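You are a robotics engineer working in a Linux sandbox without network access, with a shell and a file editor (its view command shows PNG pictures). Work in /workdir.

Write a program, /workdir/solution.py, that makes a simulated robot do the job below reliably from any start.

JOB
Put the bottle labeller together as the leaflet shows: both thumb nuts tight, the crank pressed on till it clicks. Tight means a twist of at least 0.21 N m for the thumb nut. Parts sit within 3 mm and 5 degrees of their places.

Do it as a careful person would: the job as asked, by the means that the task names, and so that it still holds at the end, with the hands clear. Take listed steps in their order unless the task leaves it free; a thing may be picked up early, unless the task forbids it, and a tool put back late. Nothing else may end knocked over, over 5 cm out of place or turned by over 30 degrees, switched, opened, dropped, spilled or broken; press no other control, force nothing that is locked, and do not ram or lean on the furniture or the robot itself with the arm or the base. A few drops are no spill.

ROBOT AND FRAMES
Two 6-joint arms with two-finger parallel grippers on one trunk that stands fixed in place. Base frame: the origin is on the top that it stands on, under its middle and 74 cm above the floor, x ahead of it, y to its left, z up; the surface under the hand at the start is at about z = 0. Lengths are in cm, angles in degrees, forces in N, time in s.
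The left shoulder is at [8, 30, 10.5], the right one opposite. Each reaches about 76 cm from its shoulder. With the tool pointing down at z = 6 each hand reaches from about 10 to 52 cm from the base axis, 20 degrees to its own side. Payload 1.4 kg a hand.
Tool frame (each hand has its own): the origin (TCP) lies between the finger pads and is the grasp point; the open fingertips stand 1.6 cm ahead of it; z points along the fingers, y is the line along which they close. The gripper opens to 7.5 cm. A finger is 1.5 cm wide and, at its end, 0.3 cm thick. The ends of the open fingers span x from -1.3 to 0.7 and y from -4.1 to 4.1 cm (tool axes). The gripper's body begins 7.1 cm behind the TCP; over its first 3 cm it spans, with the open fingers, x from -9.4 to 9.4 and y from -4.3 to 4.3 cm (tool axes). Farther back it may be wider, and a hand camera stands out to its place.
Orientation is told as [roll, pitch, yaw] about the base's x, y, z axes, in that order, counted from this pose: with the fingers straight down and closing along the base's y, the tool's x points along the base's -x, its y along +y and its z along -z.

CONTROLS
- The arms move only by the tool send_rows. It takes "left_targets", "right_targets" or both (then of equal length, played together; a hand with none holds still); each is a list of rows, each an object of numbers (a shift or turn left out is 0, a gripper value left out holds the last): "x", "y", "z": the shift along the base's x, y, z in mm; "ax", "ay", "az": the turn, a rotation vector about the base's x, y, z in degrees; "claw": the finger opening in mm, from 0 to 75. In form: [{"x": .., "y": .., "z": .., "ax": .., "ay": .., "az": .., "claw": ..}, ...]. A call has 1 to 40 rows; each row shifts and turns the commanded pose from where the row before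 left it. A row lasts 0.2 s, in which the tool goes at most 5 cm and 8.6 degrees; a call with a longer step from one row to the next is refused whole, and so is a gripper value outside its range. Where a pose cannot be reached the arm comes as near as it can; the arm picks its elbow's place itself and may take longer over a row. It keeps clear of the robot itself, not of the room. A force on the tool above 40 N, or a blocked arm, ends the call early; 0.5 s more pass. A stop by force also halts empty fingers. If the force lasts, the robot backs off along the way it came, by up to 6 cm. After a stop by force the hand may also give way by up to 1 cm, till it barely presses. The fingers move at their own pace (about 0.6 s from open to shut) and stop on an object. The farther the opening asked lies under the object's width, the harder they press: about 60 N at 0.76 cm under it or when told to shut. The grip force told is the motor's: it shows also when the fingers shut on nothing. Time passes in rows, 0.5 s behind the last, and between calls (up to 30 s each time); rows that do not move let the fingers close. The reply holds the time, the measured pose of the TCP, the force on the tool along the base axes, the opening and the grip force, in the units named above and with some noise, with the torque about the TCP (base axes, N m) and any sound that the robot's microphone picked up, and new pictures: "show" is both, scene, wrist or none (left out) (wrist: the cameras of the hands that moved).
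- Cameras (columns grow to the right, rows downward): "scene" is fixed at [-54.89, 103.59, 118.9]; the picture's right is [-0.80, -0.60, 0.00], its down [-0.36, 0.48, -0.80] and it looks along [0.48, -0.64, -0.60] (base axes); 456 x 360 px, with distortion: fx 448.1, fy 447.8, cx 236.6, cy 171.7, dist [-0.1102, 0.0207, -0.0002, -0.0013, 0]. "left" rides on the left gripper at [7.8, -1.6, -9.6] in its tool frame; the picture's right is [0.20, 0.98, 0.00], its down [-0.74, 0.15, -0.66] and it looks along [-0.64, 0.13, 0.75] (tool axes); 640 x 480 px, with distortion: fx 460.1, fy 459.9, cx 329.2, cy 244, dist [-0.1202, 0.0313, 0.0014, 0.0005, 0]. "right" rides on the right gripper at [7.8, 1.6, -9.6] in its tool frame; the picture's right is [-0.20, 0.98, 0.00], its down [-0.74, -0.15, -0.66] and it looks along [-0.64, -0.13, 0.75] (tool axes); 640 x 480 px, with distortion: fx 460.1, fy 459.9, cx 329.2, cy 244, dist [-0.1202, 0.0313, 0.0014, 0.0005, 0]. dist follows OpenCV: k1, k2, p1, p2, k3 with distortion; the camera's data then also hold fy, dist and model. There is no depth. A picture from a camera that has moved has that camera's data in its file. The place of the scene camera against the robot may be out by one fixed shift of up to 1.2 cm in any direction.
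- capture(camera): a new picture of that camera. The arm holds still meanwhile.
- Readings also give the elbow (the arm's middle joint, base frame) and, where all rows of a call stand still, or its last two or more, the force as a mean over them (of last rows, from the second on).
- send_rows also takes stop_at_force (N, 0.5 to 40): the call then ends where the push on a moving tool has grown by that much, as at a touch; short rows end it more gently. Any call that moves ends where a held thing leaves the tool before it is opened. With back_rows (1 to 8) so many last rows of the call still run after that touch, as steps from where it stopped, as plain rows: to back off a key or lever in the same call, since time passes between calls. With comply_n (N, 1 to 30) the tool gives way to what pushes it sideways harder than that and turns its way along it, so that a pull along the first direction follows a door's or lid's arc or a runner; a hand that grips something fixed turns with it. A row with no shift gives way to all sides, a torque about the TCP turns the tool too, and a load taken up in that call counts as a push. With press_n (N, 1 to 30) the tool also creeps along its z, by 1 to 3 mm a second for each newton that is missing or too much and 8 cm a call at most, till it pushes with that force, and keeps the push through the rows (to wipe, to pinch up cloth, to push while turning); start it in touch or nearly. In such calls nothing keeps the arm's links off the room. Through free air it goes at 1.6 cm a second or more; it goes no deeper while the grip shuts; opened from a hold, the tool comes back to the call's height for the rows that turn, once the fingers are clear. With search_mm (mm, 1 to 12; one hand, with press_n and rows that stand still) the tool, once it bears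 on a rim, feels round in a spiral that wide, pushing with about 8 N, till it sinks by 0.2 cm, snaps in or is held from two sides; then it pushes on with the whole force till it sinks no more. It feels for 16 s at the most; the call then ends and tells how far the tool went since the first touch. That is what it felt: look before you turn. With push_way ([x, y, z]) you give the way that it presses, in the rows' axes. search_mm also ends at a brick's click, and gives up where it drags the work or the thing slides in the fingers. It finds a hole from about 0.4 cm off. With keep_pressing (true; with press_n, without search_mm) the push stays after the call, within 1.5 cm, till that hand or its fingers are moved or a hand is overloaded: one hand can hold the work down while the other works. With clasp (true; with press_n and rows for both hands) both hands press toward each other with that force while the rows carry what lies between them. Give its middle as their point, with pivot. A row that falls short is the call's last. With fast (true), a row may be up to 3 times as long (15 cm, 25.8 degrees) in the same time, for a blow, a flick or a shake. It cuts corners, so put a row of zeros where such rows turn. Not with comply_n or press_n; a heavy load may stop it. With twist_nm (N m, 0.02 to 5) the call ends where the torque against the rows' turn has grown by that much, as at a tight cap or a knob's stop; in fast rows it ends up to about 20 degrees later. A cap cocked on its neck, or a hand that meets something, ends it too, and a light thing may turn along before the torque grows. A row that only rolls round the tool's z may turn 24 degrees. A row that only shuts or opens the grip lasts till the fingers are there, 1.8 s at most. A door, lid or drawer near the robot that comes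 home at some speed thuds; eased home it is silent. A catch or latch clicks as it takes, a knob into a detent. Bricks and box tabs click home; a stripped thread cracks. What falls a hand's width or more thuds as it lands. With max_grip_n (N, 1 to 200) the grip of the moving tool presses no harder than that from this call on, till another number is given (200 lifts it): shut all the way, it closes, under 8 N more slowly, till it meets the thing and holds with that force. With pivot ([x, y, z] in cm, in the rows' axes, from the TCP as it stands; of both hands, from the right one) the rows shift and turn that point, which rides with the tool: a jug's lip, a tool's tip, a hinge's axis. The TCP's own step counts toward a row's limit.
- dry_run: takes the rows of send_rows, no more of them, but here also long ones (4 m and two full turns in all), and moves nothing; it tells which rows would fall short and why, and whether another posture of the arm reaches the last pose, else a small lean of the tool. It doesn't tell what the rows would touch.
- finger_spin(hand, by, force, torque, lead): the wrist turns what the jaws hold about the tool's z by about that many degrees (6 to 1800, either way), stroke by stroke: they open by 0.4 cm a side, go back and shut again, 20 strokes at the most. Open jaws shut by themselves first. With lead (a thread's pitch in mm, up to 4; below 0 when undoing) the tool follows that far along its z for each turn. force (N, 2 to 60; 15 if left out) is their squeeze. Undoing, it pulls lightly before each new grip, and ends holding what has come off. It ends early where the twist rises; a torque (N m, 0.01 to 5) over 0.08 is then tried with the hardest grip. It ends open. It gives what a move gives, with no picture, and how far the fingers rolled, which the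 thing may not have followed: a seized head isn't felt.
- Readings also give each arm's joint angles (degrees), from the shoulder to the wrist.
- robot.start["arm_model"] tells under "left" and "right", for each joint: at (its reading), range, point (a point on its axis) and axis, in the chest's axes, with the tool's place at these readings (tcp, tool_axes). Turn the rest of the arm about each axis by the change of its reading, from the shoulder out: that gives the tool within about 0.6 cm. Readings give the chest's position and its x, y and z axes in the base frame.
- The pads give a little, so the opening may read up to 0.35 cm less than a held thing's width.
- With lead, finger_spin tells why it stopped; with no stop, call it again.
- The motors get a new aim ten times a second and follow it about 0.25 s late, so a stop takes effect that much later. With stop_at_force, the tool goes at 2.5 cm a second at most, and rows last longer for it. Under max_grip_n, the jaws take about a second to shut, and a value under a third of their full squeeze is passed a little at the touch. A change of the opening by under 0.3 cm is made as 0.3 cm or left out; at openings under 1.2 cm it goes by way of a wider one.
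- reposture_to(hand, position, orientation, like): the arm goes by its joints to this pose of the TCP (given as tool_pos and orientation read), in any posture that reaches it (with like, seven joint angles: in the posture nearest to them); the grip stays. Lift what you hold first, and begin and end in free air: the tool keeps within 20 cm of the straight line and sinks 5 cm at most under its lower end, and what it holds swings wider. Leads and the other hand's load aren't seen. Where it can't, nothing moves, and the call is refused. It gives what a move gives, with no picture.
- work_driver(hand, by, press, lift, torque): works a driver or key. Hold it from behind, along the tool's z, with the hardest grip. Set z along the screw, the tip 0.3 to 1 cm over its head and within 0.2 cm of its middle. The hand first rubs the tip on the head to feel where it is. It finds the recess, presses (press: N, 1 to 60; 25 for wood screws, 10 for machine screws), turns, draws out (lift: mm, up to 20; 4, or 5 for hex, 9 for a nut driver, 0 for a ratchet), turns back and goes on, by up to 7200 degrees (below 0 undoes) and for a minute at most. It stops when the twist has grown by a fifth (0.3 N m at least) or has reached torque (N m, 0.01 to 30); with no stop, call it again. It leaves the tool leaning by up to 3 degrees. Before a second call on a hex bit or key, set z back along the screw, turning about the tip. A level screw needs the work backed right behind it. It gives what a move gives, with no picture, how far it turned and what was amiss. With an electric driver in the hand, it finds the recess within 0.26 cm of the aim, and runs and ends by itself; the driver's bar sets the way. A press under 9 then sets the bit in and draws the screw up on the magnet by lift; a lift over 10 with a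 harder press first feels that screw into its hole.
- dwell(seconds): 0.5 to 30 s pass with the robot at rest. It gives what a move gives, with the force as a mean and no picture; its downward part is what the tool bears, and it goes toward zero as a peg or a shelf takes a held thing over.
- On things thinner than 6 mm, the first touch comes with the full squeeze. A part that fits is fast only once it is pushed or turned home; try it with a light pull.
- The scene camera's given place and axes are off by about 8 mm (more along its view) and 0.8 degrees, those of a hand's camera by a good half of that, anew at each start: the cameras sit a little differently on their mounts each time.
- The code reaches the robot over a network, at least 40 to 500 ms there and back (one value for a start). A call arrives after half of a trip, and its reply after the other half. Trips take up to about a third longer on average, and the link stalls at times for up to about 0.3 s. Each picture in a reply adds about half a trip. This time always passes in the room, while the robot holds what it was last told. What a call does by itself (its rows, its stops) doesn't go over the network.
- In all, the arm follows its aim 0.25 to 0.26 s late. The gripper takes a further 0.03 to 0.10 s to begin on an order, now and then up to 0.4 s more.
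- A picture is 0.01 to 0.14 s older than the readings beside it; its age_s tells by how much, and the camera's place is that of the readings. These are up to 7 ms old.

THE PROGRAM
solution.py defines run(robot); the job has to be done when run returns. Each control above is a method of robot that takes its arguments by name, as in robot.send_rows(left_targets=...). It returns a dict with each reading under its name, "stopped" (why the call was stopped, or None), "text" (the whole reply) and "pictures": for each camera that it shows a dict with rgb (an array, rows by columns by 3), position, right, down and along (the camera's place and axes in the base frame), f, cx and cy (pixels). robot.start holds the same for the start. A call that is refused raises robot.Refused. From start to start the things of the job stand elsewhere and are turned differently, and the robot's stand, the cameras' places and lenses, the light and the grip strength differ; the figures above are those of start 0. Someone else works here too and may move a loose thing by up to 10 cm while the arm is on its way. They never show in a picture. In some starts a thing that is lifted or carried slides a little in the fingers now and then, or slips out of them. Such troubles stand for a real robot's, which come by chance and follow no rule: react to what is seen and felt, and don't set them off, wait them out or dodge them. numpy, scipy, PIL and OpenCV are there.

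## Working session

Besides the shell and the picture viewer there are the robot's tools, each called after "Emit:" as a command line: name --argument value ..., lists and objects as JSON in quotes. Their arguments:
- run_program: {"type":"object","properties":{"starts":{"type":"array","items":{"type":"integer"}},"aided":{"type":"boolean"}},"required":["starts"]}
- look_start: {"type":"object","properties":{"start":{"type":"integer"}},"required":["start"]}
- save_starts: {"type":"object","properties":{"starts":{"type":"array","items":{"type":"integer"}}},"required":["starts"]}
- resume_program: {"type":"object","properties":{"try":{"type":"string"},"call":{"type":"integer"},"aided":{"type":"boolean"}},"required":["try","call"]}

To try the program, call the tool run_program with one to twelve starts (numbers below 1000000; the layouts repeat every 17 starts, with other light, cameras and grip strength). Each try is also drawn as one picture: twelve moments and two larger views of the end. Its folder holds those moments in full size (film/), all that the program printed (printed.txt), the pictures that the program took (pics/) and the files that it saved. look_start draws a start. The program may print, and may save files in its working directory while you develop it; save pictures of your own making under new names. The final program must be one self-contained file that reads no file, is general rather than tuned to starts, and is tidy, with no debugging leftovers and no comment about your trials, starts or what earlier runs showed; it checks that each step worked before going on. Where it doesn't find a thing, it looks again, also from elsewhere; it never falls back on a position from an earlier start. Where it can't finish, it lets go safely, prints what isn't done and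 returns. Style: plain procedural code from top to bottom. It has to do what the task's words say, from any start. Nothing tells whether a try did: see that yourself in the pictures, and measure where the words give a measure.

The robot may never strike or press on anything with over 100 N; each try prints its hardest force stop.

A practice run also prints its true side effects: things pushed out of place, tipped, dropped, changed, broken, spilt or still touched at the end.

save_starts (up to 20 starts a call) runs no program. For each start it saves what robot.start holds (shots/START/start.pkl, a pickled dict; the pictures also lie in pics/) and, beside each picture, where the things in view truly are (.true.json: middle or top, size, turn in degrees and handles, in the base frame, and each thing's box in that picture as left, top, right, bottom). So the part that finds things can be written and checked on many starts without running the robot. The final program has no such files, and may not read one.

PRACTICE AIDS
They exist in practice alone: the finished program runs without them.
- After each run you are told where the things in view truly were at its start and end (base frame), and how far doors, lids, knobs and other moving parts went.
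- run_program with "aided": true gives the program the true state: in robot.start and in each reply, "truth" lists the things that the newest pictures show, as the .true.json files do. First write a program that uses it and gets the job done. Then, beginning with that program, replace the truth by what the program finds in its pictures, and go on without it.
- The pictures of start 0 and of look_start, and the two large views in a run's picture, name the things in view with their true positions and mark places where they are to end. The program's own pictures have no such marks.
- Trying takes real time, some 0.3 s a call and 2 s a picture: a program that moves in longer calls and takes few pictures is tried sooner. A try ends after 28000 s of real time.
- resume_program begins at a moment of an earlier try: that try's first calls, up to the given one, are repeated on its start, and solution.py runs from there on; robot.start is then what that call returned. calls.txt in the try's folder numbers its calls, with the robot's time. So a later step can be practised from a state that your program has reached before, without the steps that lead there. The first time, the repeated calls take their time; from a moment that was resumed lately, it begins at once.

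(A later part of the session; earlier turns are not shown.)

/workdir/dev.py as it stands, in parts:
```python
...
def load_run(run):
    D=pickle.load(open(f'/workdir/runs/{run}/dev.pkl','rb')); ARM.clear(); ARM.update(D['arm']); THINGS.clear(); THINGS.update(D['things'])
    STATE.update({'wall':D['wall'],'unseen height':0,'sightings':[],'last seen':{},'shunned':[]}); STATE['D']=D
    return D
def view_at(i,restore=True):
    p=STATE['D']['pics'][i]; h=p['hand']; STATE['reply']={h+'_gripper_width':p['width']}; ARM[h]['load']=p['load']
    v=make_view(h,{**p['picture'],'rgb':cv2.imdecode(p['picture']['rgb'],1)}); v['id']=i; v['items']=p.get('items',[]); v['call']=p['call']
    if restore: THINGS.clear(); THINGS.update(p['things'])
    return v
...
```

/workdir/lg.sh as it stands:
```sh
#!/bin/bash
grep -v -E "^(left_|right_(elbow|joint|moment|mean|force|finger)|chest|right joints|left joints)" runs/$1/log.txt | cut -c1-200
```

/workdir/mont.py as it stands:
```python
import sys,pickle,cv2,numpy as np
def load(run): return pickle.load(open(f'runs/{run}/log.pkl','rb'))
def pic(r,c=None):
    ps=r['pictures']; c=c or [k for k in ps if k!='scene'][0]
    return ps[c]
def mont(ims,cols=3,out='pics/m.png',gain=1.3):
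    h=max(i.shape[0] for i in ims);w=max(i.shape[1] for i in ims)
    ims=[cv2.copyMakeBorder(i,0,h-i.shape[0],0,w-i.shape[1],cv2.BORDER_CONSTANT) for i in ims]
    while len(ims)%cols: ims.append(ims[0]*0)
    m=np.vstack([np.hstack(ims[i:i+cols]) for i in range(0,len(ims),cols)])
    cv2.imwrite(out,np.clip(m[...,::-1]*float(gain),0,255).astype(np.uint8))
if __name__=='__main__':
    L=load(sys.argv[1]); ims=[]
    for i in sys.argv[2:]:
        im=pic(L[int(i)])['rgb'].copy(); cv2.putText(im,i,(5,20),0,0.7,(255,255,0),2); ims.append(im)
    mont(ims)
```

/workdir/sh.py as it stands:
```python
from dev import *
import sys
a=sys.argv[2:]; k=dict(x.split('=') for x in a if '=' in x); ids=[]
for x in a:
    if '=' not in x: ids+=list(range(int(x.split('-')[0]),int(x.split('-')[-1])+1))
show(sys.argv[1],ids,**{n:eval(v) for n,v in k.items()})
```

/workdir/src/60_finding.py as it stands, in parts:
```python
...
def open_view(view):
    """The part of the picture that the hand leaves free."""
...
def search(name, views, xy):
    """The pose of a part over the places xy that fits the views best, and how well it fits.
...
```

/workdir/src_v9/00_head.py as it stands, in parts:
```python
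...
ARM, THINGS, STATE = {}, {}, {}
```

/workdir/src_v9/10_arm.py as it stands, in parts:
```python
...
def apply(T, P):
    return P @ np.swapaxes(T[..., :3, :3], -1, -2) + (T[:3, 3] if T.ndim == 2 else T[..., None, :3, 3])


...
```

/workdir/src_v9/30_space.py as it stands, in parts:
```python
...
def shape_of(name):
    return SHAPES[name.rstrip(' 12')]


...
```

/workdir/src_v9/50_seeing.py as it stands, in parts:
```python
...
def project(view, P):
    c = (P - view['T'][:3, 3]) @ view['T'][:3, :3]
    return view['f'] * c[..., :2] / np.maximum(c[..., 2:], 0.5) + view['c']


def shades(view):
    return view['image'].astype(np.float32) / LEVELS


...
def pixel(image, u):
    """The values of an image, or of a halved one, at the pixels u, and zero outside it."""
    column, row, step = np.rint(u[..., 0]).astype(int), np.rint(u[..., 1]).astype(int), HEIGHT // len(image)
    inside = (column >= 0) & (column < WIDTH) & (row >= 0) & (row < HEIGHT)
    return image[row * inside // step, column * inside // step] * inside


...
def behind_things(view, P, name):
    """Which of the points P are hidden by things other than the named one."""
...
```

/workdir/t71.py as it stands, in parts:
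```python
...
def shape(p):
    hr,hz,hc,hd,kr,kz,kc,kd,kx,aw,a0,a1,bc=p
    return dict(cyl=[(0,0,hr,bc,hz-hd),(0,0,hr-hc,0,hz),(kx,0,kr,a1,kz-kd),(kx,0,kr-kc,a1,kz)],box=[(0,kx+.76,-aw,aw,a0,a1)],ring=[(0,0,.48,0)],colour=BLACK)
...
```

Emit:
run_program --starts '[901,918,935,952,969,986]' --aided true

```text
start 901: the program ran to its end; ended at 982 s after 487 calls; force stops 0; side effects: none; picture: runs/028_start901/film.png
truly, at the start (base frame, cm): reel plate middle [48.3, 25.6, 1.8], turned -165.0 degrees; reel cover middle [45.1, 11.8, 1.9], turned -1.0 degrees; guide roller middle [33.8, -33.8, 3.3], turned -133.0 degrees; guide roller middle [48.4, -41.1, 2.5], turned -111.0 degrees; press roller middle [23.8, -55.2, 3.3], turned -72.0 degrees; bridge bar middle [23.6, -43.7, 2.0], turned -87.0 degrees; peel plate middle [40.6, -53.9, 3.6], turned -87.0 degrees; winding spool middle [35.4, -42.9, 3.5], turned -169.0 degrees; thumb nut middle [20.8, 17.4, 0.8], turned 156.0 degrees; thumb nut middle [38.7, 28.3, 1.2], turned 111.0 degrees; crank middle [45.9, -57.9, 1.5], turned -98.0 degrees; parts board middle [32.7, -45.3, 1.1], turned -87.0 degrees; parts board middle [34.5, 14.9, 0.4], turned -92.0 degrees; labeller deck middle [34.5, -15.0, 4.8], turned -90.0 degrees; leaflet middle [60.9, -6.9, 13.3], turned -89.0 degrees
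truly, at the end (base frame, cm): reel plate middle [48.3, 25.6, 1.8], turned -165.0 degrees; label reel middle [24.9, 24.9, 3.1], turned -79.0 degrees; reel cover middle [45.1, 11.8, 1.9], turned -1.0 degrees; guide roller middle [29.5, -14.5, 4.1], turned -72.0 degrees; guide roller middle [29.5, -18.2, 4.1], turned -20.0 degrees; press roller middle [29.5, -25.4, 4.1], turned 63.0 degrees; bridge bar middle [29.5, -20.0, 7.2], turned 89.0 degrees; peel plate middle [36.5, -26.0, 4.5], turned 0.0 degrees; winding spool middle [38.0, -19.5, 4.3], turned -90.0 degrees; thumb nut middle [20.8, 17.4, 0.8], turned 156.0 degrees; thumb nut middle [38.7, 28.3, 1.2], turned 111.0 degrees; crank middle [46.2, -60.3, -0.4], turned -49.0 degrees; parts board middle [32.7, -45.3, 1.1], turned -87.0 degrees; labeller deck middle [34.5, -15.0, 4.8], turned -90.0 degrees; parts board middle [34.5, 14.9, 0.4], turned -92.0 degrees
no grasp was found for the crank
the crank is no longer where it was
the crank is no longer where it was
the fingers missed the crank
no grasp was found for the crank
Not in place: crank, peel plate
real 700 s, cpu 148 s, 274 MB, 487 calls, 112 pics

start 918: the program ran to its end; ended at 2276 s after 1161 calls; force stops 0; side effects: none; picture: runs/028_start918/film.png
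truly, at the start (base frame, cm): reel plate middle [48.3, 25.6, 1.8], turned -165.0 degrees; label reel middle [24.9, 24.9, 3.1], turned -79.0 degrees; reel cover middle [45.1, 11.8, 1.9], turned -1.0 degrees; guide roller middle [33.8, -33.8, 3.3], turned -133.0 degrees; guide roller middle [48.4, -41.1, 2.5], turned -111.0 degrees; press roller middle [23.8, -55.2, 3.3], turned -72.0 degrees; bridge bar middle [23.6, -43.7, 2.0], turned -87.0 degrees; peel plate middle [40.6, -53.9, 3.6], turned -87.0 degrees; winding spool middle [35.4, -42.9, 3.5], turned -169.0 degrees; thumb nut middle [20.8, 17.4, 0.8], turned 156.0 degrees; thumb nut middle [38.7, 28.3, 1.2], turned 111.0 degrees; crank middle [45.9, -57.9, 1.5], turned -98.0 degrees; parts board middle [32.7, -45.3, 1.1], turned -87.0 degrees; parts board middle [34.5, 14.9, 0.4], turned -92.0 degrees; labeller deck middle [34.5, -15.0, 4.8], turned -90.0 degrees; leaflet middle [60.9, -6.9, 13.3], turned -89.0 degrees
truly, at the end (base frame, cm): reel plate middle [48.3, 25.6, 1.8], turned -165.0 degrees; label reel middle [24.9, 24.9, 3.1], turned -79.0 degrees; reel cover middle [45.1, 11.8, 1.9], turned -1.0 degrees; guide roller middle [29.5, -14.5, 4.1], turned -62.0 degrees; guide roller middle [29.6, -18.2, 4.1], turned -20.0 degrees; press roller middle [29.5, -25.4, 4.1], turned 63.0 degrees; bridge bar middle [29.5, -19.9, 7.2], turned 89.0 degrees; peel plate middle [36.6, -26.0, 4.5], turned 0.0 degrees; winding spool middle [38.0, -19.5, 4.3], turned -90.0 degrees; thumb nut middle [20.8, 17.4, 0.8], turned 156.0 degrees; thumb nut middle [38.7, 28.3, 1.2], turned 111.0 degrees; crank middle [39.8, -19.5, 9.3], turned -90.0 degrees; parts board middle [32.7, -45.3, 1.1], turned -87.0 degrees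; labeller deck middle [34.5, -15.0, 4.8], turned -90.0 degrees; parts board middle [34.5, 14.9, 0.4], turned -92.0 degrees
the right hand was stopped on its way
the right hand was stopped
the right hand was stopped on its way
the crank has moved too far in the fingers
the crank does not come to sit in its place
The labeller is put together.
real 1329 s, cpu 271 s, 280 MB, 1161 calls, 245 pics

start 935: the program ran to its end; ended at 1282 s after 643 calls; force stops 0; side effects: none; picture: runs/028_start935/film.png
truly, at the start (base frame, cm): reel plate middle [48.3, 25.6, 1.8], turned -165.0 degrees; label reel middle [24.9, 24.9, 3.1], turned -79.0 degrees; reel cover middle [45.1, 11.8, 1.9], turned -1.0 degrees; guide roller middle [33.8, -33.8, 3.3], turned -133.0 degrees; guide roller middle [48.4, -41.1, 2.5], turned -111.0 degrees; press roller middle [23.8, -55.2, 3.3], turned -72.0 degrees; bridge bar middle [23.6, -43.7, 2.0], turned -87.0 degrees; peel plate middle [40.6, -53.9, 3.6], turned -87.0 degrees; winding spool middle [35.4, -42.9, 3.5], turned -169.0 degrees; thumb nut middle [38.7, 28.3, 1.2], turned 111.0 degrees; crank middle [45.9, -57.9, 1.5], turned -98.0 degrees; parts board middle [32.7, -45.3, 1.1], turned -87.0 degrees; parts board middle [34.5, 14.9, 0.4], turned -92.0 degrees; labeller deck middle [34.5, -15.0, 4.8], turned -90.0 degrees; leaflet middle [60.9, -6.9, 13.3], turned -89.0 degrees
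truly, at the end (base frame, cm): reel plate middle [48.3, 25.6, 1.8], turned -165.0 degrees; label reel middle [24.9, 24.9, 3.1], turned -79.0 degrees; reel cover middle [45.1, 11.8, 1.9], turned -1.0 degrees; press roller middle [29.5, -25.4, 4.1], turned 63.0 degrees; bridge bar middle [29.5, -20.0, 7.2], turned 90.0 degrees; peel plate middle [36.5, -26.0, 4.5], turned 0.0 degrees; winding spool middle [38.0, -19.5, 4.3], turned -91.0 degrees; thumb nut middle [20.8, 17.4, 0.8], turned 156.0 degrees; crank middle [39.8, -19.5, 9.3], turned -90.0 degrees; parts board middle [32.7, -45.3, 1.1], turned -87.0 degrees; labeller deck middle [34.5, -15.0, 4.8], turned -90.0 degrees; parts board middle [34.5, 14.9, 0.4], turned -92.0 degrees
the crank has moved too far in the fingers
The labeller is put together.
real 953 s, cpu 255 s, 275 MB, 643 calls, 152 pics

start 952: the program ran to its end; ended at 966 s after 493 calls; force stops 0; side effects: none; picture: runs/028_start952/film.png
truly, at the start (base frame, cm): reel plate middle [48.3, 25.6, 1.8], turned -165.0 degrees; label reel middle [24.9, 24.9, 3.1], turned -79.0 degrees; reel cover middle [45.1, 11.8, 1.9], turned -1.0 degrees; guide roller middle [33.8, -33.8, 3.3], turned -133.0 degrees; guide roller middle [48.4, -41.1, 2.5], turned -111.0 degrees; press roller middle [23.8, -55.2, 3.3], turned -72.0 degrees; bridge bar middle [23.6, -43.7, 2.0], turned -87.0 degrees; peel plate middle [40.6, -53.9, 3.6], turned -87.0 degrees; winding spool middle [35.4, -42.9, 3.5], turned -169.0 degrees; thumb nut middle [20.8, 17.4, 0.8], turned 156.0 degrees; thumb nut middle [38.7, 28.3, 1.2], turned 111.0 degrees; crank middle [45.9, -57.9, 1.5], turned -98.0 degrees; parts board middle [32.7,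 -45.3, 1.1], turned -87.0 degrees; parts board middle [34.5, 14.9, 0.4], turned -92.0 degrees; labeller deck middle [34.5, -15.0, 4.8], turned -90.0 degrees; leaflet middle [60.9, -6.9, 13.3], turned -89.0 degrees
truly, at the end (base frame, cm): reel plate middle [48.3, 25.6, 1.8], turned -165.0 degrees; label reel middle [24.9, 24.9, 3.1], turned -79.0 degrees; reel cover middle [45.1, 11.8, 1.9], turned -1.0 degrees; guide roller middle [29.5, -14.6, 4.1], turned -88.0 degrees; press roller middle [29.5, -25.4, 4.1], turned 78.0 degrees; bridge bar middle [29.4, -20.0, 7.2], turned 90.0 degrees; peel plate middle [36.5, -26.0, 4.5], turned 0.0 degrees; winding spool middle [38.0, -19.4, 4.3], turned -90.0 degrees; crank middle [39.8, -19.5, 9.3], turned -90.0 degrees; parts board middle [32.7, -45.3, 1.1], turned -87.0 degrees; labeller deck middle [34.5, -15.0, 4.8], turned -90.0 degrees; parts board middle [34.5, 14.9, 0.4], turned -92.0 degrees
The labeller is put together.
real 757 s, cpu 155 s, 271 MB, 493 calls, 105 pics

start 969: the program ran to its end; ended at 1154 s after 619 calls; force stops 0; side effects: none; picture: runs/028_start969/film.png
truly, at the start (base frame, cm): reel plate middle [48.3, 25.6, 1.8], turned -165.0 degrees; label reel middle [24.9, 24.9, 3.1], turned -79.0 degrees; reel cover middle [45.1, 11.8, 1.9], turned -1.0 degrees; guide roller middle [33.8, -33.8, 3.3], turned -133.0 degrees; guide roller middle [48.4, -41.1, 2.5], turned -111.0 degrees; press roller middle [23.8, -55.2, 3.3], turned -72.0 degrees; bridge bar middle [23.6, -43.7, 2.0], turned -87.0 degrees; peel plate middle [40.6, -53.9, 3.6], turned -87.0 degrees; winding spool middle [35.4, -42.9, 3.5], turned -169.0 degrees; thumb nut middle [20.8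, 17.4, 0.8], turned 156.0 degrees; thumb nut middle [38.7, 28.3, 1.2], turned 111.0 degrees; crank middle [45.9, -57.9, 1.5], turned -98.0 degrees; parts board middle [32.7, -45.3, 1.1], turned -87.0 degrees; parts board middle [34.5, 14.9, 0.4], turned -92.0 degrees; labeller deck middle [34.5, -15.0, 4.8], turned -90.0 degrees; leaflet middle [60.9, -6.9, 13.3], turned -89.0 degrees
truly, at the end (base frame, cm): reel plate middle [48.3, 25.6, 1.8], turned -165.0 degrees; label reel middle [24.9, 24.9, 3.1], turned -79.0 degrees; reel cover middle [45.1, 11.8, 1.9], turned -1.0 degrees; guide roller middle [29.5, -14.6, 4.1], turned -72.0 degrees; guide roller middle [29.5, -18.2, 4.1], turned -19.0 degrees; press roller middle [29.6, -25.4, 4.1], turned 63.0 degrees; bridge bar middle [29.5, -20.1, 7.2], turned 89.0 degrees; peel plate middle [36.5, -26.0, 4.5], turned 1.0 degrees; winding spool middle [38.0, -19.5, 4.3], turned -90.0 degrees; thumb nut middle [20.8, 17.4, 0.8], turned 156.0 degrees; thumb nut middle [38.7, 28.3, 1.2], turned 111.0 degrees; crank middle [39.8, -19.5, 9.3], turned -90.0 degrees; parts board middle [32.7, -45.3, 1.1], turned -87.0 degrees; labeller deck middle [34.5, -15.0, 4.8], turned -90.0 degrees; parts board middle [34.5, 14.9, 0.4], turned -92.0 degrees
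The labeller is put together.
real 861 s, cpu 171 s, 271 MB, 619 calls, 129 pics

start 986: the program ran to its end; ended at 1265 s after 559 calls; force stops 0; side effects: none; picture: runs/028_start986/film.png
truly, at the start (base frame, cm): reel plate middle [48.3, 25.6, 1.8], turned -165.0 degrees; label reel middle [24.9, 24.9, 3.1], turned -79.0 degrees; reel cover middle [45.1, 11.8, 1.9], turned -1.0 degrees; guide roller middle [33.8, -33.8, 3.3], turned -133.0 degrees; guide roller middle [48.4, -41.1, 2.5], turned -111.0 degrees; press roller middle [23.8, -55.2, 3.3], turned -72.0 degrees; bridge bar middle [23.6, -43.7, 2.0], turned -87.0 degrees; peel plate middle [40.6, -53.9, 3.6], turned -87.0 degrees; winding spool middle [35.4, -42.9, 3.5], turned -169.0 degrees; thumb nut middle [20.8, 17.4, 0.8], turned 156.0 degrees; thumb nut middle [38.7, 28.3, 1.2], turned 111.0 degrees; crank middle [45.9, -57.9, 1.5], turned -98.0 degrees; parts board middle [32.7, -45.3, 1.1], turned -87.0 degrees; parts board middle [34.5, 14.9, 0.4], turned -92.0 degrees; labeller deck middle [34.5, -15.0, 4.8], turned -90.0 degrees; leaflet middle [60.9, -6.9, 13.3], turned -89.0 degrees
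truly, at the end (base frame, cm): reel plate middle [48.3, 25.6, 1.8], turned -165.0 degrees; label reel middle [24.9, 24.9, 3.1], turned -79.0 degrees; guide roller middle [29.5, -14.5, 4.1], turned -88.0 degrees; guide roller middle [29.5, -18.2, 4.1], turned -21.0 degrees; press roller middle [29.5, -25.4, 4.1], turned 63.0 degrees; bridge bar middle [29.5, -20.1, 7.2], turned 90.0 degrees; peel plate middle [36.5, -26.0, 4.5], turned 0.0 degrees; winding spool middle [38.0, -19.5, 4.3], turned -90.0 degrees; thumb nut middle [20.8, 17.4, 0.8], turned 156.0 degrees; thumb nut middle [38.7, 28.3, 1.2], turned 111.0 degrees; crank middle [39.8, -19.5, 9.3], turned -91.0 degrees; parts board middle [32.7, -45.3, 1.1], turned -87.0 degrees; labeller deck middle [34.5, -15.0, 4.8], turned -90.0 degrees; parts board middle [34.5, 14.9, 0.4], turned -92.0 degrees
The labeller is put together.
real 875 s, cpu 155 s, 272 MB, 559 calls, 123 pics
```

```bash
cd /workdir; for r in 901 918 935 952 969 986; do echo "== $r"; ./lg.sh 028_start$r | grep -E "crank|trouble" | grep -v " check \| room \| deck deck" | cut -c1-190 | head -32; done
```

```text
== 901
  57    130 found crank score=0.47 at=[45.34 -59.52 1.02]
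  65    191 locate crank score=0.46 moved=[-7.0 1.5 3.9 -1.5 5.1 0.3] pic27
 384    709 mount crank real=560.13
 390    722 locate crank score=0.48 moved=[8.5 1.6 1.3 -2.3 15.6 -4.9] pic84
 390    722 trouble  text=no grasp was found for the crank | None
 394    732 mount crank real=573.59
 401    748 locate crank score=0.45 moved=[-3.2 1.8 3.0 -1.3 2.4 -0.9] pic87
 401    748 plan crank hand=right final=False pinch=True costs=[34.81 34.81 3.32] tilts=[50.71 50.71] at=[45.16 -59.03 1.84]
 407    765 approach crank score=0.16 moved=[-0.4 0.1 -0.1 0.0 -0.1 0.0] pic90
 407    765 trouble  text=the crank is no longer where it was | None
 411    774 mount crank real=592.94
 419    795 locate crank score=0.42 moved=[7.2 -2.3 1.3 2.8 3.5 -0.5] pic91
 419    795 plan crank hand=right final=False pinch=True costs=[54.63 54.63 3.62] tilts=[45.73 45.73] at=[45.89 -59.26 1.96]
 424    811 approach crank score=0.09 moved=[-0.7 0.1 1.4 0.0 -0.2 -0.1] pic94
 424    811 trouble  text=the crank is no longer where it was | None
 428    820 mount crank real=614.55
 436    837 locate crank score=0.39 moved=[5.0 -2.9 -1.8 -5.6 -4.2 -4.4] pic95
 451    873 search crank score=0.53 at=[49.79 -59.37 0.59]
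 457    907 locate crank score=0.51 moved=[0.4 1.7 1.8 -0.9 1.3 -2.9] pic105
 457    907 plan crank hand=right final=False pinch=True costs=[22.97 22.97 2.74] tilts=[48.38 48.38] at=[47.86 -60.16 2.59]
 461    923 approach crank score=0.32 moved=[-1.2 0.1 -1.0 -0.2 -0.3 -0.1] pic108
 468    930 closed crank width=2.29 off=[-0.12 0.00 -0.05] force=60.10
 468    930 trouble  text=the fingers missed the crank | None
 472    939 mount crank real=681.63
 481    965 locate crank score=0.42 moved=[-10.7 -2.0 -1.0 -9.6 11.1 0.7] pic109
 481    965 trouble  text=no grasp was found for the crank | None
== 918
  57    131 found crank score=0.49 at=[43.77 -57.22 2.24]
  64    182 locate crank score=0.41 moved=[3.0 -1.2 0.5 -4.1 1.2 0.3] pic27
  78    218 search crank score=0.66 at=[44.64 -55.73 2.25]
  84    253 locate crank score=0.63 moved=[0.7 0.6 0.1 -0.7 -0.3 0.8] pic37
 104    288 trouble  text=the right hand was stopped on its way | stopped in row 10 (right hand): the held thing left the tool; the commanded pose is now the measured one
 450    858 trouble  text=the right hand was stopped | stopped in row 2 (right hand): the held thing left the tool; the commanded pose is now the measured one
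 477    912 mount crank real=690.69
 484    938 locate crank score=0.61 moved=[-0.7 -0.1 0.4 0.4 2.1 0.4] pic112
 484    938 plan crank hand=right final=False pinch=True costs=[8.31 8.31 1.09] tilts=[35.71 35.71] at=[46.06 -58.06 1.64]
 490    964 approach crank score=0.64 moved=[-0.4 1.3 0.1 -0.1 -0.2 -0.2] pic115
 497    971 closed crank width=2.03 off=[-0.10 0.00 0.18] force=60.40
 499    982 trouble  text=the right hand was stopped on its way | stopped in row 30 (right hand): the held thing left the tool; the commanded pose is now the measured one
 503    988 mount crank real=731.97
 519   1014 search crank score=0.67 at=[25.24 -9.59 2.36]
 526   1040 locate crank score=0.62 moved=[0.7 -1.9 -0.1 -0.8 -0.4 0.2] pic123
 526   1040 plan crank hand=right final=False pinch=True costs=[8.15 8.15 1.62] tilts=[29.20 29.20] at=[23.53 -11.72 1.29]
 531   1053 approach crank score=0.64 moved=[-1.3 1.0 0.5 0.3 0.1 -0.1] pic126
 538   1061 closed crank width=1.40 off=[0.10 -0.00 0.07] force=59.80
 541   1067 load crank share=0.60 moved=[-0.0 0.2 -0.5 0.2 -0.5 0.1] pic127
 557   1098 locate crank score=0.66 moved=[-0.7 -0.4 -0.9 0.2 1.6 -0.0] pic128
 557   1098 plan crank hand=right final=False pinch=True costs=[8.50 8.50 2.17] tilts=[26.16 26.16] at=[15.88 -0.94 1.35]
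 563   1116 approach crank score=0.73 moved=[0.7 1.0 1.0 -0.0 -0.3 -0.2] pic131
 570   1124 closed crank width=1.40 off=[-0.08 0.00 -0.15] force=59.80
 573   1128 load crank share=0.63 moved=[0.7 0.3 0.2 0.2 -0.7 0.0] pic132
 589   1154 locate crank score=0.63 moved=[0.2 -0.8 -0.1 -0.2 -1.7 -0.4] pic133
 589   1154 plan crank hand=right final=False pinch=True costs=[7.66 7.66 1.12] tilts=[9.21 9.21] at=[16.17 -0.60 1.37]
 594   1168 approach crank score=0.59 moved=[-0.8 0.9 1.2 0.5 0.0 0.3] pic136
 601   1176 closed crank width=1.42 off=[0.02 -0.00 0.02] force=60.60
 604   1182 load crank share=0.55 moved=[0.5 0.2 0.4 0.1 0.3 0.1] pic137
 619   1211 locate crank score=0.58 moved=[-0.7 -0.2 -0.4 2.4 2.2 -0.5] pic138
 619   1211 plan crank hand=right final=False pinch=True costs=[7.89 7.89 1.53] tilts=[11.76 11.76] at=[17.95 -7.97 1.41]
 624   1221 approach crank score=0.53 moved=[0.2 0.4 0.5 -0.2 -0.1 0.3] pic141
== 935
  57    130 found crank score=0.35 at=[45.94 -61.39 0.15]
  65    183 locate crank score=0.25 moved=[8.2 -0.9 -1.7 9.1 -11.9 -10.5] pic27
  79    213 search crank score=0.42 at=[44.86 -55.71 2.38]
 102    287 search crank score=0.42 at=[44.86 -55.71 2.38]
 125    364 search crank score=0.42 at=[44.86 -55.71 2.38]
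 133    421 locate crank score=0.45 moved=[-0.9 0.6 -0.5 1.5 -0.9 -1.7] pic59
 485    969 mount crank real=776.18
 492    992 locate crank score=0.44 moved=[1.3 0.2 0.6 -1.7 0.2 1.8] pic122
 492    992 plan crank hand=right final=False pinch=False costs=[0.82 1.06 0.63] tilts=[39.26 35.71] at=[46.31 -58.10 2.56]
 497   1011 approach crank score=0.44 moved=[-0.9 0.1 -0.1 -0.1 -0.2 -0.1] pic125
 504   1018 closed crank width=2.05 off=[0.02 0.00 0.06] force=59.70
 508   1032 load crank share=0.59 moved=[-1.0 0.2 1.3 -0.1 -25.5 0.1] pic126
 508   1032 trouble  text=the crank has moved too far in the fingers | None
 511   1040 load crank share=0.71 moved=[-0.0 0.0 -0.1 0.1 -0.0 0.1] pic127
 523   1053 mount crank real=835.06
 530   1078 locate crank score=0.67 moved=[-0.9 2.3 -7.5 3.6 13.9 2.2] pic128
 530   1078 plan crank hand=left final=False pinch=False costs=[0.83 0.77 0.31] tilts=[10.27 20.71] at=[15.81 -0.51 1.02]
 535   1099 approach crank score=0.63 moved=[0.5 1.5 0.6 -0.2 -0.1 -0.0] pic131
 542   1106 closed crank width=2.05 off=[-0.04 -0.00 -0.05] force=59.80
 545   1112 load crank share=0.62 moved=[0.8 0.3 -0.4 0.2 -1.0 -0.4] pic132
 560   1150 locate crank score=0.59 moved=[-1.1 -2.1 -2.6 5.1 -9.6 1.0] pic133
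 560   1150 plan crank hand=right final=True pinch=False costs=[0.90 1.11 2.29] tilts=[36.39 52.00] at=[17.95 -8.23 1.18]
 565   1158 approach crank score=0.67 moved=[0.7 0.5 0.2 0.4 -0.2 0.3] pic136
 572   1165 closed crank width=1.42 off=[-0.04 -0.00 -0.05] force=59.60
 578   1181 load crank share=0.67 moved=[-2.6 -0.7 2.4 0.4 -1.2 -0.1] pic137
 581   1183 load crank share=0.72 moved=[0.0 -0.0 -0.1 0.1 -0.1 -0.0] pic138
 601   1209 pinned crank free=0.61 score=0.44 off=[0.19 0.22 0.10]
 601   1209 locate crank score=0.61 moved=[1.5 0.6 -0.8 -0.2 6.9 1.7] pic139
 601   1209 crank crank angle=-13.61 options=[2.93 1.96 3.37 2.37 1.55 0.64 3.25 2.25 0.11 -0.74 -4.67 -4.38 -5.01 -4.79 -4.59 -4.24 -5.37 -5.22 -4.53 -4.13]
 606   1219 approach crank score=0.63 moved=[-0.2 0.6 -0.5 0.1 0.0 0.1] pic142
 613   1226 closed crank width=2.27 off=[-0.04 0.00 -0.33] force=60.40
 615   1227 load crank share=0.60 moved=[-0.3 -0.2 -0.1 -0.1 -0.2 0.1] pic143
== 952
  57    136 found crank score=0.58 at=[46.28 -58.27 1.18]
 370    720 mount crank real=602.82
 376    739 locate crank score=0.57 moved=[-0.5 1.9 4.7 -0.1 -1.9 0.6] pic81
 376    739 plan crank hand=right final=False pinch=False costs=[1.91 0.97 1.83] tilts=[13.26 35.71] at=[46.24 -58.08 1.65]
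 381    757 approach crank score=0.56 moved=[-2.3 -0.8 -0.9 0.2 0.5 -0.7] pic84
 388    765 closed crank width=2.04 off=[-0.08 0.00 0.25] force=60.00
 392    778 load crank share=0.54 moved=[0.2 0.2 1.2 0.4 9.4 -0.6] pic85
 407    806 locate crank score=0.55 moved=[-2.1 -0.9 -1.3 -11.6 -0.2 0.5] pic86
 407    806 plan crank hand=right final=True pinch=False costs=[0.95 0.98 2.50] tilts=[27.62 62.00] at=[17.99 -15.04 1.16]
 413    825 approach crank score=0.48 moved=[0.4 1.7 0.5 -0.0 0.1 -0.0] pic89
 420    833 closed crank width=1.44 off=[0.03 0.00 -0.05] force=59.80
 425    844 load crank share=0.55 moved=[-1.0 0.5 1.0 -0.1 1.3 0.1] pic90
 428    846 load crank share=0.57 moved=[-0.1 -0.0 0.2 0.0 0.0 0.0] pic91
 448    878 pinned crank free=0.58 score=0.39 off=[0.17 0.21 0.10]
 448    878 locate crank score=0.58 moved=[1.5 0.5 -3.7 -0.7 6.5 4.0] pic92
 448    878 crank crank angle=3.48 options=[2.80 1.80 3.37 2.37 1.39 0.39 3.25 2.25 -0.09 -1.09 -5.25 -6.25 -5.55 -6.55 -5.21 -6.21 -5.86 -6.86 -5.20 -6.20]
 453    893 approach crank score=0.60 moved=[-0.2 -0.6 -0.2 0.1 -0.1 -0.2] pic95
 460    901 closed crank width=2.28 off=[-0.03 -0.00 -0.01] force=59.70
 462    902 load crank share=0.62 moved=[-0.5 -0.3 0.3 0.1 0.2 -0.1] pic96
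 463    902 load crank share=0.61 moved=[-0.3 -0.1 0.2 0.1 -0.2 -0.0] pic97
 464    902 load crank share=0.61 moved=[-0.1 -0.0 0.1 0.1 -0.0 -0.0] pic98
 486    940 pinned crank free=0.52 score=0.50 off=[0.03 0.05 0.03]
 486    940 locate crank score=0.50 moved=[-2.4 0.2 3.7 0.3 -5.4 -0.0] pic99
== 969
  57    130 found crank score=0.47 at=[43.99 -57.28 2.35]
  65    190 locate crank score=0.36 moved=[-2.4 -0.0 0.0 8.3 -5.3 -2.0] pic27
  80    222 search crank score=0.66 at=[44.80 -55.77 2.22]
  86    250 locate crank score=0.63 moved=[-0.9 -0.4 -0.3 -1.4 -0.0 -0.1] pic37
 467    850 mount crank real=675.11
 474    871 locate crank score=0.58 moved=[0.4 1.1 0.8 0.7 0.1 0.7] pic100
 474    871 plan crank hand=right final=False pinch=True costs=[7.99 7.99 1.09] tilts=[35.33 35.33] at=[46.19 -58.06 1.61]
 479    890 approach crank score=0.60 moved=[-2.4 -1.4 -0.3 0.1 0.3 -0.6] pic103
 486    898 closed crank width=2.04 off=[-0.05 0.00 0.02] force=59.80
 490    913 load crank share=0.70 moved=[-0.6 0.3 0.4 0.1 0.3 0.4] pic104
 505    938 locate crank score=0.61 moved=[-2.3 0.5 -3.7 2.2 11.7 2.4] pic105
 505    938 plan crank hand=left final=False pinch=False costs=[0.53 0.82 0.00] tilts=[5.58 5.72] at=[15.62 -0.77 1.27]
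 511    967 approach crank score=0.62 moved=[0.6 1.8 -0.6 -0.1 0.3 0.1] pic108
 518    974 closed crank width=2.08 off=[0.00 -0.00 -0.12] force=60.60
 521    983 load crank share=0.52 moved=[-0.4 -0.1 0.4 0.0 0.5 -0.1] pic109
 537   1017 locate crank score=0.59 moved=[-0.7 -0.6 -2.3 6.2 -9.2 0.1] pic110
 537   1017 plan crank hand=right final=True pinch=False costs=[0.82 0.97 2.29] tilts=[37.60 52.00] at=[17.95 -8.17 1.29]
 542   1025 approach crank score=0.64 moved=[1.2 0.7 -0.3 -0.1 -0.0 0.2] pic113
 549   1032 closed crank width=1.44 off=[-0.01 0.00 0.02] force=60.30
 555   1049 load crank share=0.67 moved=[-2.1 -0.8 2.9 0.3 -0.0 0.2] pic114
 558   1051 load crank share=0.73 moved=[0.0 -0.1 0.0 0.2 0.1 0.0] pic115
 577   1075 pinned crank free=0.58 score=0.38 off=[0.17 0.16 0.09]
 577   1075 locate crank score=0.58 moved=[0.5 -1.6 0.2 0.0 6.3 2.4] pic116
 577   1075 crank crank angle=-12.64 options=[2.89 1.93 3.37 2.37 1.51 0.60 3.25 2.25 0.07 -0.78 -4.69 -4.50 -5.04 -4.91 -4.61 -4.36 -5.39 -5.33 -4.56 -4.25]
 582   1089 approach crank score=0.64 moved=[0.0 0.5 -0.2 0.3 0.1 0.1] pic119
 589   1096 closed crank width=2.28 off=[0.03 0.00 -0.09] force=59.60
 591   1097 load crank share=0.61 moved=[-0.6 -0.3 -0.5 -0.1 -0.2 -0.0] pic120
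 592   1097 load crank share=0.61 moved=[0.0 -0.0 0.0 -0.1 0.0 -0.1] pic121
 593   1097 load crank share=0.61 moved=[-0.0 -0.0 0.0 -0.1 -0.1 -0.1] pic122
 612   1126 pinned crank free=0.58 score=0.57 off=[0.08 0.07 0.02]
 612   1126 locate crank score=0.57 moved=[-1.3 -0.8 2.1 0.1 -4.6 -0.2] pic123
== 986
  57    153 found crank score=0.41 at=[47.40 -60.19 0.70]
  65    220 locate crank score=0.35 moved=[-1.5 -3.2 -2.2 14.3 7.9 -20.8] pic27
  80    264 search crank score=0.59 at=[44.82 -55.72 2.47]
  86    295 locate crank score=0.58 moved=[1.5 1.5 -2.4 2.3 -0.6 1.8] pic37
 399    886 mount crank real=660.10
 406    907 locate crank score=0.61 moved=[-0.7 -2.1 0.4 -0.1 1.3 -0.1] pic94
 406    907 plan crank hand=right final=False pinch=True costs=[8.08 8.08 1.09] tilts=[35.98 35.98] at=[46.29 -58.22 1.73]
 412    935 approach crank score=0.73 moved=[-1.1 2.4 0.0 -0.0 -0.3 -0.5] pic97
 419    945 closed crank width=2.05 off=[-0.00 -0.00 0.06] force=60.20
 423    964 load crank share=0.65 moved=[-0.1 0.5 0.7 0.4 0.1 0.1] pic98
 439    993 locate crank score=0.58 moved=[0.5 -1.8 -3.8 2.5 10.9 0.0] pic99
 439    993 plan crank hand=left final=False pinch=False costs=[0.46 0.81 0.00] tilts=[6.20 5.72] at=[15.85 -1.17 1.28]
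 445   1023 approach crank score=0.59 moved=[-0.1 1.2 -0.8 -0.1 0.4 0.3] pic102
 452   1033 closed crank width=2.05 off=[-0.05 0.00 -0.03] force=60.00
 455   1042 load crank share=0.53 moved=[0.0 0.0 -0.0 -0.2 0.9 -0.2] pic103
 472   1087 locate crank score=0.60 moved=[-0.6 0.5 -4.1 5.0 -8.6 0.7] pic104
 472   1087 plan crank hand=right final=True pinch=False costs=[0.93 0.90 2.29] tilts=[37.19 52.00] at=[17.81 -8.00 1.12]
 477   1096 approach crank score=0.61 moved=[0.4 0.5 0.8 0.5 -0.3 0.4] pic107
 484   1106 closed crank width=1.44 off=[0.11 0.00 -0.02] force=59.90
 490   1124 load crank share=0.65 moved=[-0.4 0.4 0.5 0.1 0.2 0.0] pic108
 493   1127 load crank share=0.63 moved=[-0.1 -0.1 0.2 0.1 -0.1 0.0] pic109
 515   1162 pinned crank free=0.58 score=0.46 off=[0.14 0.16 0.10]
 515   1162 locate crank score=0.46 moved=[-2.4 -0.3 1.5 -1.0 -0.1 2.6] pic110
 515   1162 crank crank angle=-12.40 options=[2.82 1.85 3.37 2.37 1.43 0.51 3.25 2.25 -0.02 -0.87 -4.62 -4.45 -4.96 -4.85 -4.54 -4.31 -5.32 -5.28 -4.49 -4.21]
 520   1172 approach crank score=0.57 moved=[-0.7 1.2 -1.2 0.0 0.0 0.3] pic113
 527   1182 closed crank width=2.30 off=[-0.06 0.00 -0.18] force=60.30
 529   1184 load crank share=0.56 moved=[-0.6 0.4 0.5 -0.2 0.2 0.3] pic114
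 530   1184 load crank share=0.56 moved=[-0.1 0.1 0.1 -0.1 0.5 0.1] pic115
 531   1184 load crank share=0.58 moved=[-0.1 0.1 0.1 -0.0 -0.2 0.1] pic116
 552   1233 pinned crank free=0.53 score=0.53 off=[0.03 0.01 0.02]
 552   1233 locate crank score=0.53 moved=[0.2 -0.7 1.8 -0.9 0.4 -0.5] pic117
```

```bash
cd /workdir && ./lg.sh 028_start918 | awk '$1>=619' | grep -E "plan|locate|trouble|mount|closed|search|again|heard" | cut -c1-170; python sh.py 028_start901 27 84 85 86 87 90 91 94 105 cols=3 crop=300 s=1.5
```

```text
 619   1211 locate crank score=0.58 moved=[-0.7 -0.2 -0.4 2.4 2.2 -0.5] pic138
 619   1211 plan crank hand=right final=False pinch=True costs=[7.89 7.89 1.53] tilts=[11.76 11.76] at=[17.95 -7.97 1.41]
 631   1229 closed crank width=1.40 off=[-0.02 -0.00 0.02] force=59.90
 652   1263 locate crank score=0.63 moved=[0.2 -0.5 -1.0 -1.7 -2.9 0.9] pic143
 652   1263 plan crank hand=left final=False pinch=True costs=[7.80 7.80 1.31] tilts=[5.37 5.37] at=[18.06 -8.01 1.39]
 666   1296 closed crank width=1.39 off=[0.00 0.00 0.05] force=59.80
 688   1345 locate crank score=0.68 moved=[-3.3 0.5 6.5 2.5 -11.8 5.0] pic148
 688   1345 plan crank hand=right final=False pinch=True costs=[7.75 7.75 1.08] tilts=[5.92 5.92] at=[15.80 -1.16 1.37]
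 701   1368 closed crank width=1.30 off=[-0.08 -0.00 -0.11] force=60.40
 718   1402 locate crank score=0.58 moved=[0.4 -0.6 -6.0 -0.3 -1.1 1.5] pic153
 718   1402 plan crank hand=right final=False pinch=True costs=[7.90 7.90 1.47] tilts=[10.00 10.00] at=[18.03 -8.11 1.37]
 730   1420 closed crank width=1.44 off=[0.02 0.00 -0.02] force=59.50
 733   1424 trouble  text=the crank has moved too far in the fingers | None
 747   1442 mount crank real=930.24
 755   1469 locate crank score=0.20 moved=[-4.2 -7.9 3.5 -4.2 -1.4 4.8] pic159
 769   1499 search crank score=0.68 at=[16.56 -0.46 2.22]
 775   1519 locate crank score=0.57 moved=[-3.1 1.6 2.8 1.4 2.0 0.1] pic169
 775   1519 plan crank hand=right final=False pinch=True costs=[7.61 7.61 1.12] tilts=[2.98 2.98] at=[15.07 -2.65 1.40]
 787   1548 closed crank width=1.46 off=[-0.18 0.00 -0.10] force=60.20
 805   1578 locate crank score=0.66 moved=[1.6 -0.4 -0.7 0.8 -1.0 2.6] pic174
 805   1578 plan crank hand=right final=False pinch=True costs=[8.01 8.01 1.04] tilts=[5.31 5.31] at=[18.14 -8.08 1.25]
 817   1598 closed crank width=1.30 off=[-0.08 -0.00 -0.12] force=60.30
 835   1632 locate crank score=0.59 moved=[-2.7 -0.4 1.2 -0.8 -0.4 1.6] pic179
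 835   1632 plan crank hand=right final=False pinch=True costs=[7.78 7.78 1.22] tilts=[7.38 7.38] at=[17.75 -7.99 1.28]
 847   1650 closed crank width=1.33 off=[0.01 -0.00 -0.09] force=59.80
 865   1682 locate crank score=0.66 moved=[-1.5 -2.3 -3.9 1.7 -8.8 1.9] pic184
 865   1682 plan crank hand=right final=False pinch=True costs=[7.43 7.43 0.98] tilts=[1.95 1.95] at=[18.09 -8.11 1.28]
 878   1710 closed crank width=1.33 off=[-0.03 -0.00 -0.14] force=59.60
 896   1741 locate crank score=0.65 moved=[-1.6 -0.8 1.1 -1.7 -1.3 -3.0] pic189
 896   1741 plan crank hand=left final=False pinch=True costs=[7.67 7.67 1.14] tilts=[4.17 4.17] at=[17.90 -8.11 1.34]
 910   1773 closed crank width=1.42 off=[0.08 -0.00 0.03] force=60.40
 931   1829 locate crank score=0.66 moved=[0.7 -4.2 1.5 -10.8 -3.6 -2.3] pic194
 931   1829 plan crank hand=left final=False pinch=True costs=[7.93 7.93 1.38] tilts=[7.40 7.40] at=[15.97 -1.46 1.30]
 944   1859 closed crank width=1.40 off=[-0.07 -0.00 -0.15] force=59.90
 965   1917 locate crank score=0.67 moved=[-2.7 -2.9 3.1 -0.6 0.8 1.1] pic199
 965   1917 plan crank hand=left final=False pinch=True costs=[7.80 7.80 1.24] tilts=[12.89 12.89] at=[15.76 -1.40 1.43]
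 977   1946 closed crank width=1.30 off=[-0.05 0.00 -0.02] force=59.70
 989   1962 trouble  text=the crank does not come to sit in its place | None
 993   1967 mount crank real=1158.01
1001   1984 locate crank score=0.68 moved=[-0.4 3.2 1.7 0.6 -0.9 2.3] pic204
1001   1984 plan crank hand=right final=False pinch=True costs=[8.14 8.14 1.27] tilts=[4.41 4.41] at=[15.98 -0.86 1.29]
1014   2011 closed crank width=1.30 off=[-0.08 -0.00 -0.03] force=60.20
1032   2043 locate crank score=0.14 moved=[13.0 -2.1 -1.3 -8.1 4.7 23.2] pic209
1047   2078 search crank score=0.70 at=[17.36 -4.72 1.26]
1053   2100 locate crank score=0.62 moved=[0.9 0.8 0.1 1.2 -0.3 -0.6] pic219
1053   2100 plan crank hand=right final=True pinch=False costs=[1.29 3.19 2.29] tilts=[37.92 52.00] at=[19.53 -6.58 1.13]
1065   2119 closed crank width=1.42 off=[0.04 0.00 -0.01] force=60.00
1093   2160 locate crank score=0.60 moved=[-3.5 -0.0 -1.2 -1.3 -0.3 -0.2] pic225
1105   2176 closed crank width=2.29 off=[-0.11 0.00 -0.22] force=60.00
1118   2196 locate crank score=0.64 moved=[-1.5 -0.2 -2.1 2.2 0.1 -0.5] pic232
1130   2216 closed crank width=2.29 off=[-0.03 -0.00 -0.17] force=60.20
1143 ! {'heard': 'snap'}
1154   2249 locate crank score=0.54 moved=[-0.9 0.2 1.8 -0.3 0.1 -0.1] pic239
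1154   2249 mount peel plate real=1317.05
1160   2268 locate peel plate score=0.69 moved=[0.1 -0.2 -0.1 -0.0 0.0 0.9] pic242
```

View /workdir/pics/m.png

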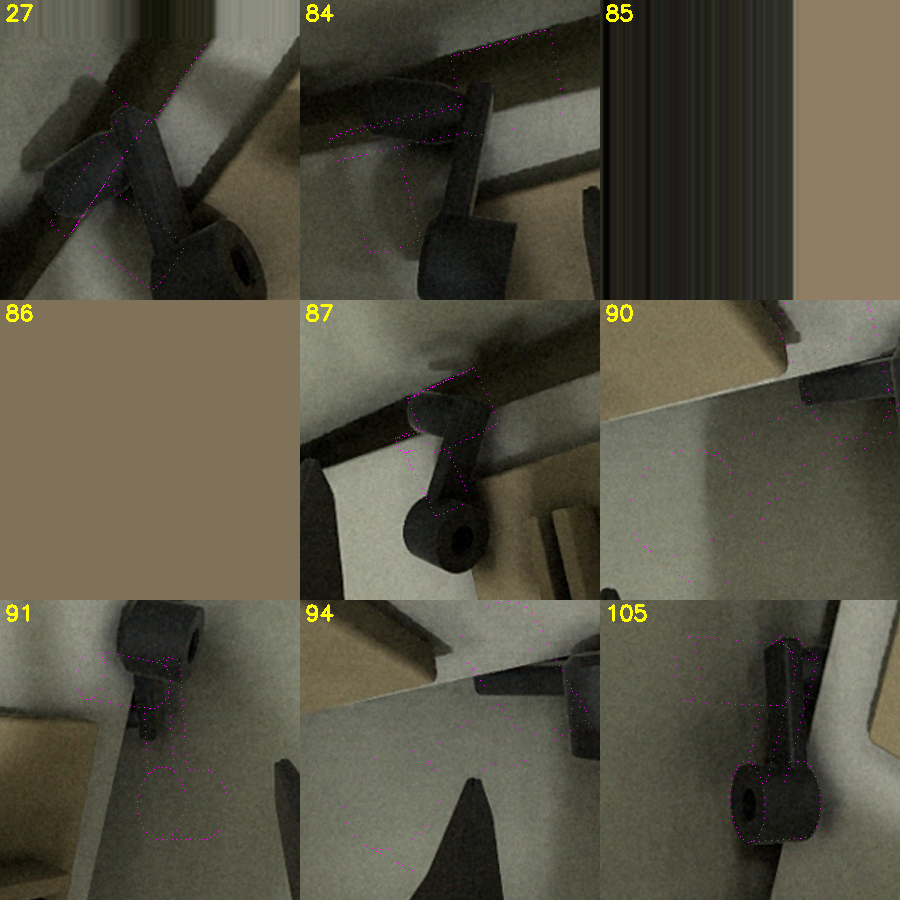

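```bash
cd /workdir && cat > t81.py <<'EOF'
from dev import *
import re,sys
def core(shape):
    P=[]
    for x,y,r,z0,z1 in shape.get('cyl',[]):
        for z in np.linspace(z0,z1,7)[1:-1]: P+=[(x+0.55*r*np.cos(a),y+0.55*r*np.sin(a),z) for a in np.arange(6)*np.pi/3]
    for x0,x1,y0,y1,z0,z1 in shape.get('box',[]):
        P+=[(x,y,(z0+z1)/2) for x in np.linspace(x0,x1,9)[1:-1] for y in np.linspace(y0,y1,5)[1:-1]]
    return np.array(P)
def locates(run,name):
    for l in open(f'runs/{run}/log.txt'):
        m=re.search(r'(\d+) +\d+ locate %s score=(\S+) .*pic(\d+)'%name,l)
        if m: yield int(m.group(1)),float(m.group(2)),int(m.group(3))
if __name__=='__main__':
  for run in sorted(os.path.basename(r) for r in glob.glob('runs/02[568]_*')) if (os:=__import__('os')) else ():
    load_run(run); line=run[4:]+' '
    for name in ('crank','reel cover'):
        vals=[]
        for call,score,i in locates(run,name):
            if score<0.53: continue
            for j in range(3):
                v=view_at(i+j)
                if j==0: T=v['items'][0][1]
                P=apply(T,core(shape_of(name))); u=project(v,P); ok=pixel(open_view(v),u)>0; ok[ok]=~behind_things(v,P[ok],name)
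                if ok.sum()>20:
                    s=(shades(v)-ARM[v['hand']]['white'])[np.rint(u[ok,1]).astype(int),np.rint(u[ok,0]).astype(int)]
                    vals.append(np.r_[np.percentile(s[:,0],[50,85]),np.median(s[:,1:],0)])
        if vals: vals=np.array(vals); line+=' | %s n=%d med %.2f..%.2f p85max %.2f t1 %.2f..%.2f t2 %.2f..%.2f'%(name[:6],len(vals),vals[:,0].min(),vals[:,0].max(),vals[:,1].max(),vals[:,2].min(),vals[:,2].max(),vals[:,3].min(),vals[:,3].max())
    print(line,'white',ARM['right']['white'].round(2),flush=True)
EOF
python t81.py
```

```text
start714  | crank n=18 med -1.57..-0.68 p85max -0.39 t1 -0.03..0.02 t2 -0.13..0.01 | reel c n=6 med -1.58..-1.16 p85max -0.95 t1 -0.04..0.03 t2 -0.12..-0.01 white [ 5.09 -0.    0.18]
start715  | crank n=6 med -1.50..-1.14 p85max -0.59 t1 -0.04..-0.02 t2 -0.12..-0.03 | reel c n=6 med -1.60..-1.28 p85max -0.85 t1 -0.05..0.01 t2 -0.12..0.00 white [5.24 0.01 0.16]
start716  | crank n=12 med -1.41..-0.95 p85max -0.80 t1 -0.04..0.01 t2 -0.11..0.03 | reel c n=6 med -1.47..-0.97 p85max -0.84 t1 -0.02..0.01 t2 -0.11..0.01 white [5.08 0.02 0.2 ]
start719  | crank n=12 med -1.39..-0.72 p85max -0.56 t1 -0.05..-0.01 t2 -0.12..-0.02 | reel c n=6 med -1.39..-1.13 p85max -1.04 t1 -0.07..-0.01 t2 -0.13..-0.07 white [5.02 0.01 0.1 ]
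start720  | crank n=6 med -1.45..-0.63 p85max -0.45 t1 -0.04..0.00 t2 -0.11..-0.00 | reel c n=6 med -1.43..-0.86 p85max -0.64 t1 -0.04..-0.00 t2 -0.12..-0.00 white [5.05 0.07 0.2 ]
start722  | crank n=6 med -1.37..-1.01 p85max -0.66 t1 -0.03..-0.00 t2 -0.13..-0.04 | reel c n=6 med -1.55..-0.97 p85max -0.84 t1 -0.05..-0.01 t2 -0.13..-0.07 white [4.94 0.03 0.22]
start725  | crank n=9 med -1.47..-1.15 p85max -0.43 t1 -0.03..-0.01 t2 -0.09..-0.02 | reel c n=6 med -1.44..-0.64 p85max -0.56 t1 -0.02..0.01 t2 -0.11..0.01 white [5.16 0.05 0.21]
start726  | crank n=12 med -1.35..-1.03 p85max -0.60 t1 -0.05..0.01 t2 -0.11..0.01 | reel c n=6 med -1.55..-1.18 p85max -0.97 t1 -0.04..0.01 t2 -0.11..-0.01 white [5.11 0.02 0.15]
start727  | crank n=12 med -1.53..-0.96 p85max -0.82 t1 -0.03..0.01 t2 -0.13..0.04 | reel c n=9 med -1.46..-1.04 p85max -0.86 t1 -0.05..0.01 t2 -0.12..0.01 white [4.99 0.07 0.21]
start730  | crank n=12 med -1.41..-1.11 p85max -0.50 t1 -0.05..-0.01 t2 -0.13..-0.06 | reel c n=6 med -1.56..-1.12 p85max -0.98 t1 -0.04..-0.00 t2 -0.14..-0.03 white [ 4.95 -0.02  0.13]
start816  | crank n=12 med -1.43..-1.05 p85max -0.79 t1 -0.04..-0.01 t2 -0.13..-0.06 | reel c n=6 med -1.43..-1.21 p85max -0.97 t1 -0.04..-0.02 t2 -0.10..-0.05 white [5.12 0.13 0.29]
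start819  | crank n=21 med -1.42..-1.06 p85max -0.62 t1 -0.03..-0.01 t2 -0.13..-0.02 | reel c n=6 med -1.55..-1.38 p85max -1.18 t1 -0.03..0.00 t2 -0.11..0.01 white [5.1  0.05 0.2 ]
start820  | crank n=12 med -1.39..-0.95 p85max -0.61 t1 -0.03..0.01 t2 -0.12..-0.02 | reel c n=6 med -1.44..-1.12 p85max -0.88 t1 -0.03..-0.01 t2 -0.12..-0.06 white [5.07 0.06 0.18]
start823  | crank n=9 med -1.41..-0.69 p85max -0.55 t1 -0.04..-0.02 t2 -0.13..-0.00 | reel c n=6 med -1.40..-1.03 p85max -0.87 t1 -0.05..-0.04 t2 -0.10..-0.06 white [ 5.15 -0.01  0.1 ]
start825  | crank n=9 med -1.32..-0.86 p85max -0.65 t1 -0.05..-0.00 t2 -0.11..-0.03 | reel c n=6 med -1.41..-1.20 p85max -1.12 t1 -0.05..-0.02 t2 -0.12..-0.03 white [4.96 0.02 0.15]
start826  | crank n=9 med -1.43..-0.99 p85max -0.94 t1 -0.04..-0.01 t2 -0.15..-0.04 | reel c n=6 med -1.61..-0.90 p85max -0.74 t1 -0.04..0.02 t2 -0.15..-0.01 white [5.01 0.05 0.24]
start827  | crank n=9 med -1.41..-1.08 p85max -0.65 t1 -0.03..-0.01 t2 -0.12..-0.01 | reel c n=6 med -1.42..-1.06 p85max -0.82 t1 -0.07..-0.02 t2 -0.13..-0.04 white [5.05 0.   0.17]
start829  | crank n=12 med -1.49..-1.08 p85max -0.52 t1 -0.03..-0.00 t2 -0.10..0.02 | reel c n=6 med -1.56..-0.91 p85max -0.60 t1 -0.03..-0.01 t2 -0.11..0.03 white [5.29 0.05 0.18]
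start830  | crank n=12 med -1.53..-0.69 p85max -0.55 t1 -0.05..-0.01 t2 -0.11..0.00 | reel c n=6 med -1.53..-0.85 p85max -0.56 t1 -0.05..0.01 t2 -0.10..0.00 white [5.15 0.   0.08]
start831  | crank n=9 med -1.43..-0.78 p85max -0.62 t1 -0.04..-0.02 t2 -0.13..-0.00 | reel c n=6 med -1.51..-0.97 p85max -0.75 t1 -0.05..-0.02 t2 -0.13..-0.08 white [ 4.95 -0.    0.16]
start901  white [ 4.98 -0.01  0.12]
start918  | crank n=63 med -1.54..-0.72 p85max -0.51 t1 -0.05..-0.01 t2 -0.12..0.02 white [5.1  0.05 0.17]
start935  | crank n=12 med -1.47..-0.93 p85max -0.68 t1 -0.04..-0.01 t2 -0.11..-0.01 white [5.06 0.08 0.21]
start952  | crank n=9 med -1.48..-1.08 p85max -0.55 t1 -0.04..0.02 t2 -0.13..-0.01 white [ 5.08 -0.07  0.09]
start969  | crank n=18 med -1.53..-1.09 p85max -0.51 t1 -0.06..0.01 t2 -0.13..0.02 white [5.06 0.03 0.18]
start986  | crank n=15 med -1.52..-0.99 p85max -0.47 t1 -0.04..0.02 t2 -0.14..0.04 white [5.02 0.02 0.18]
```

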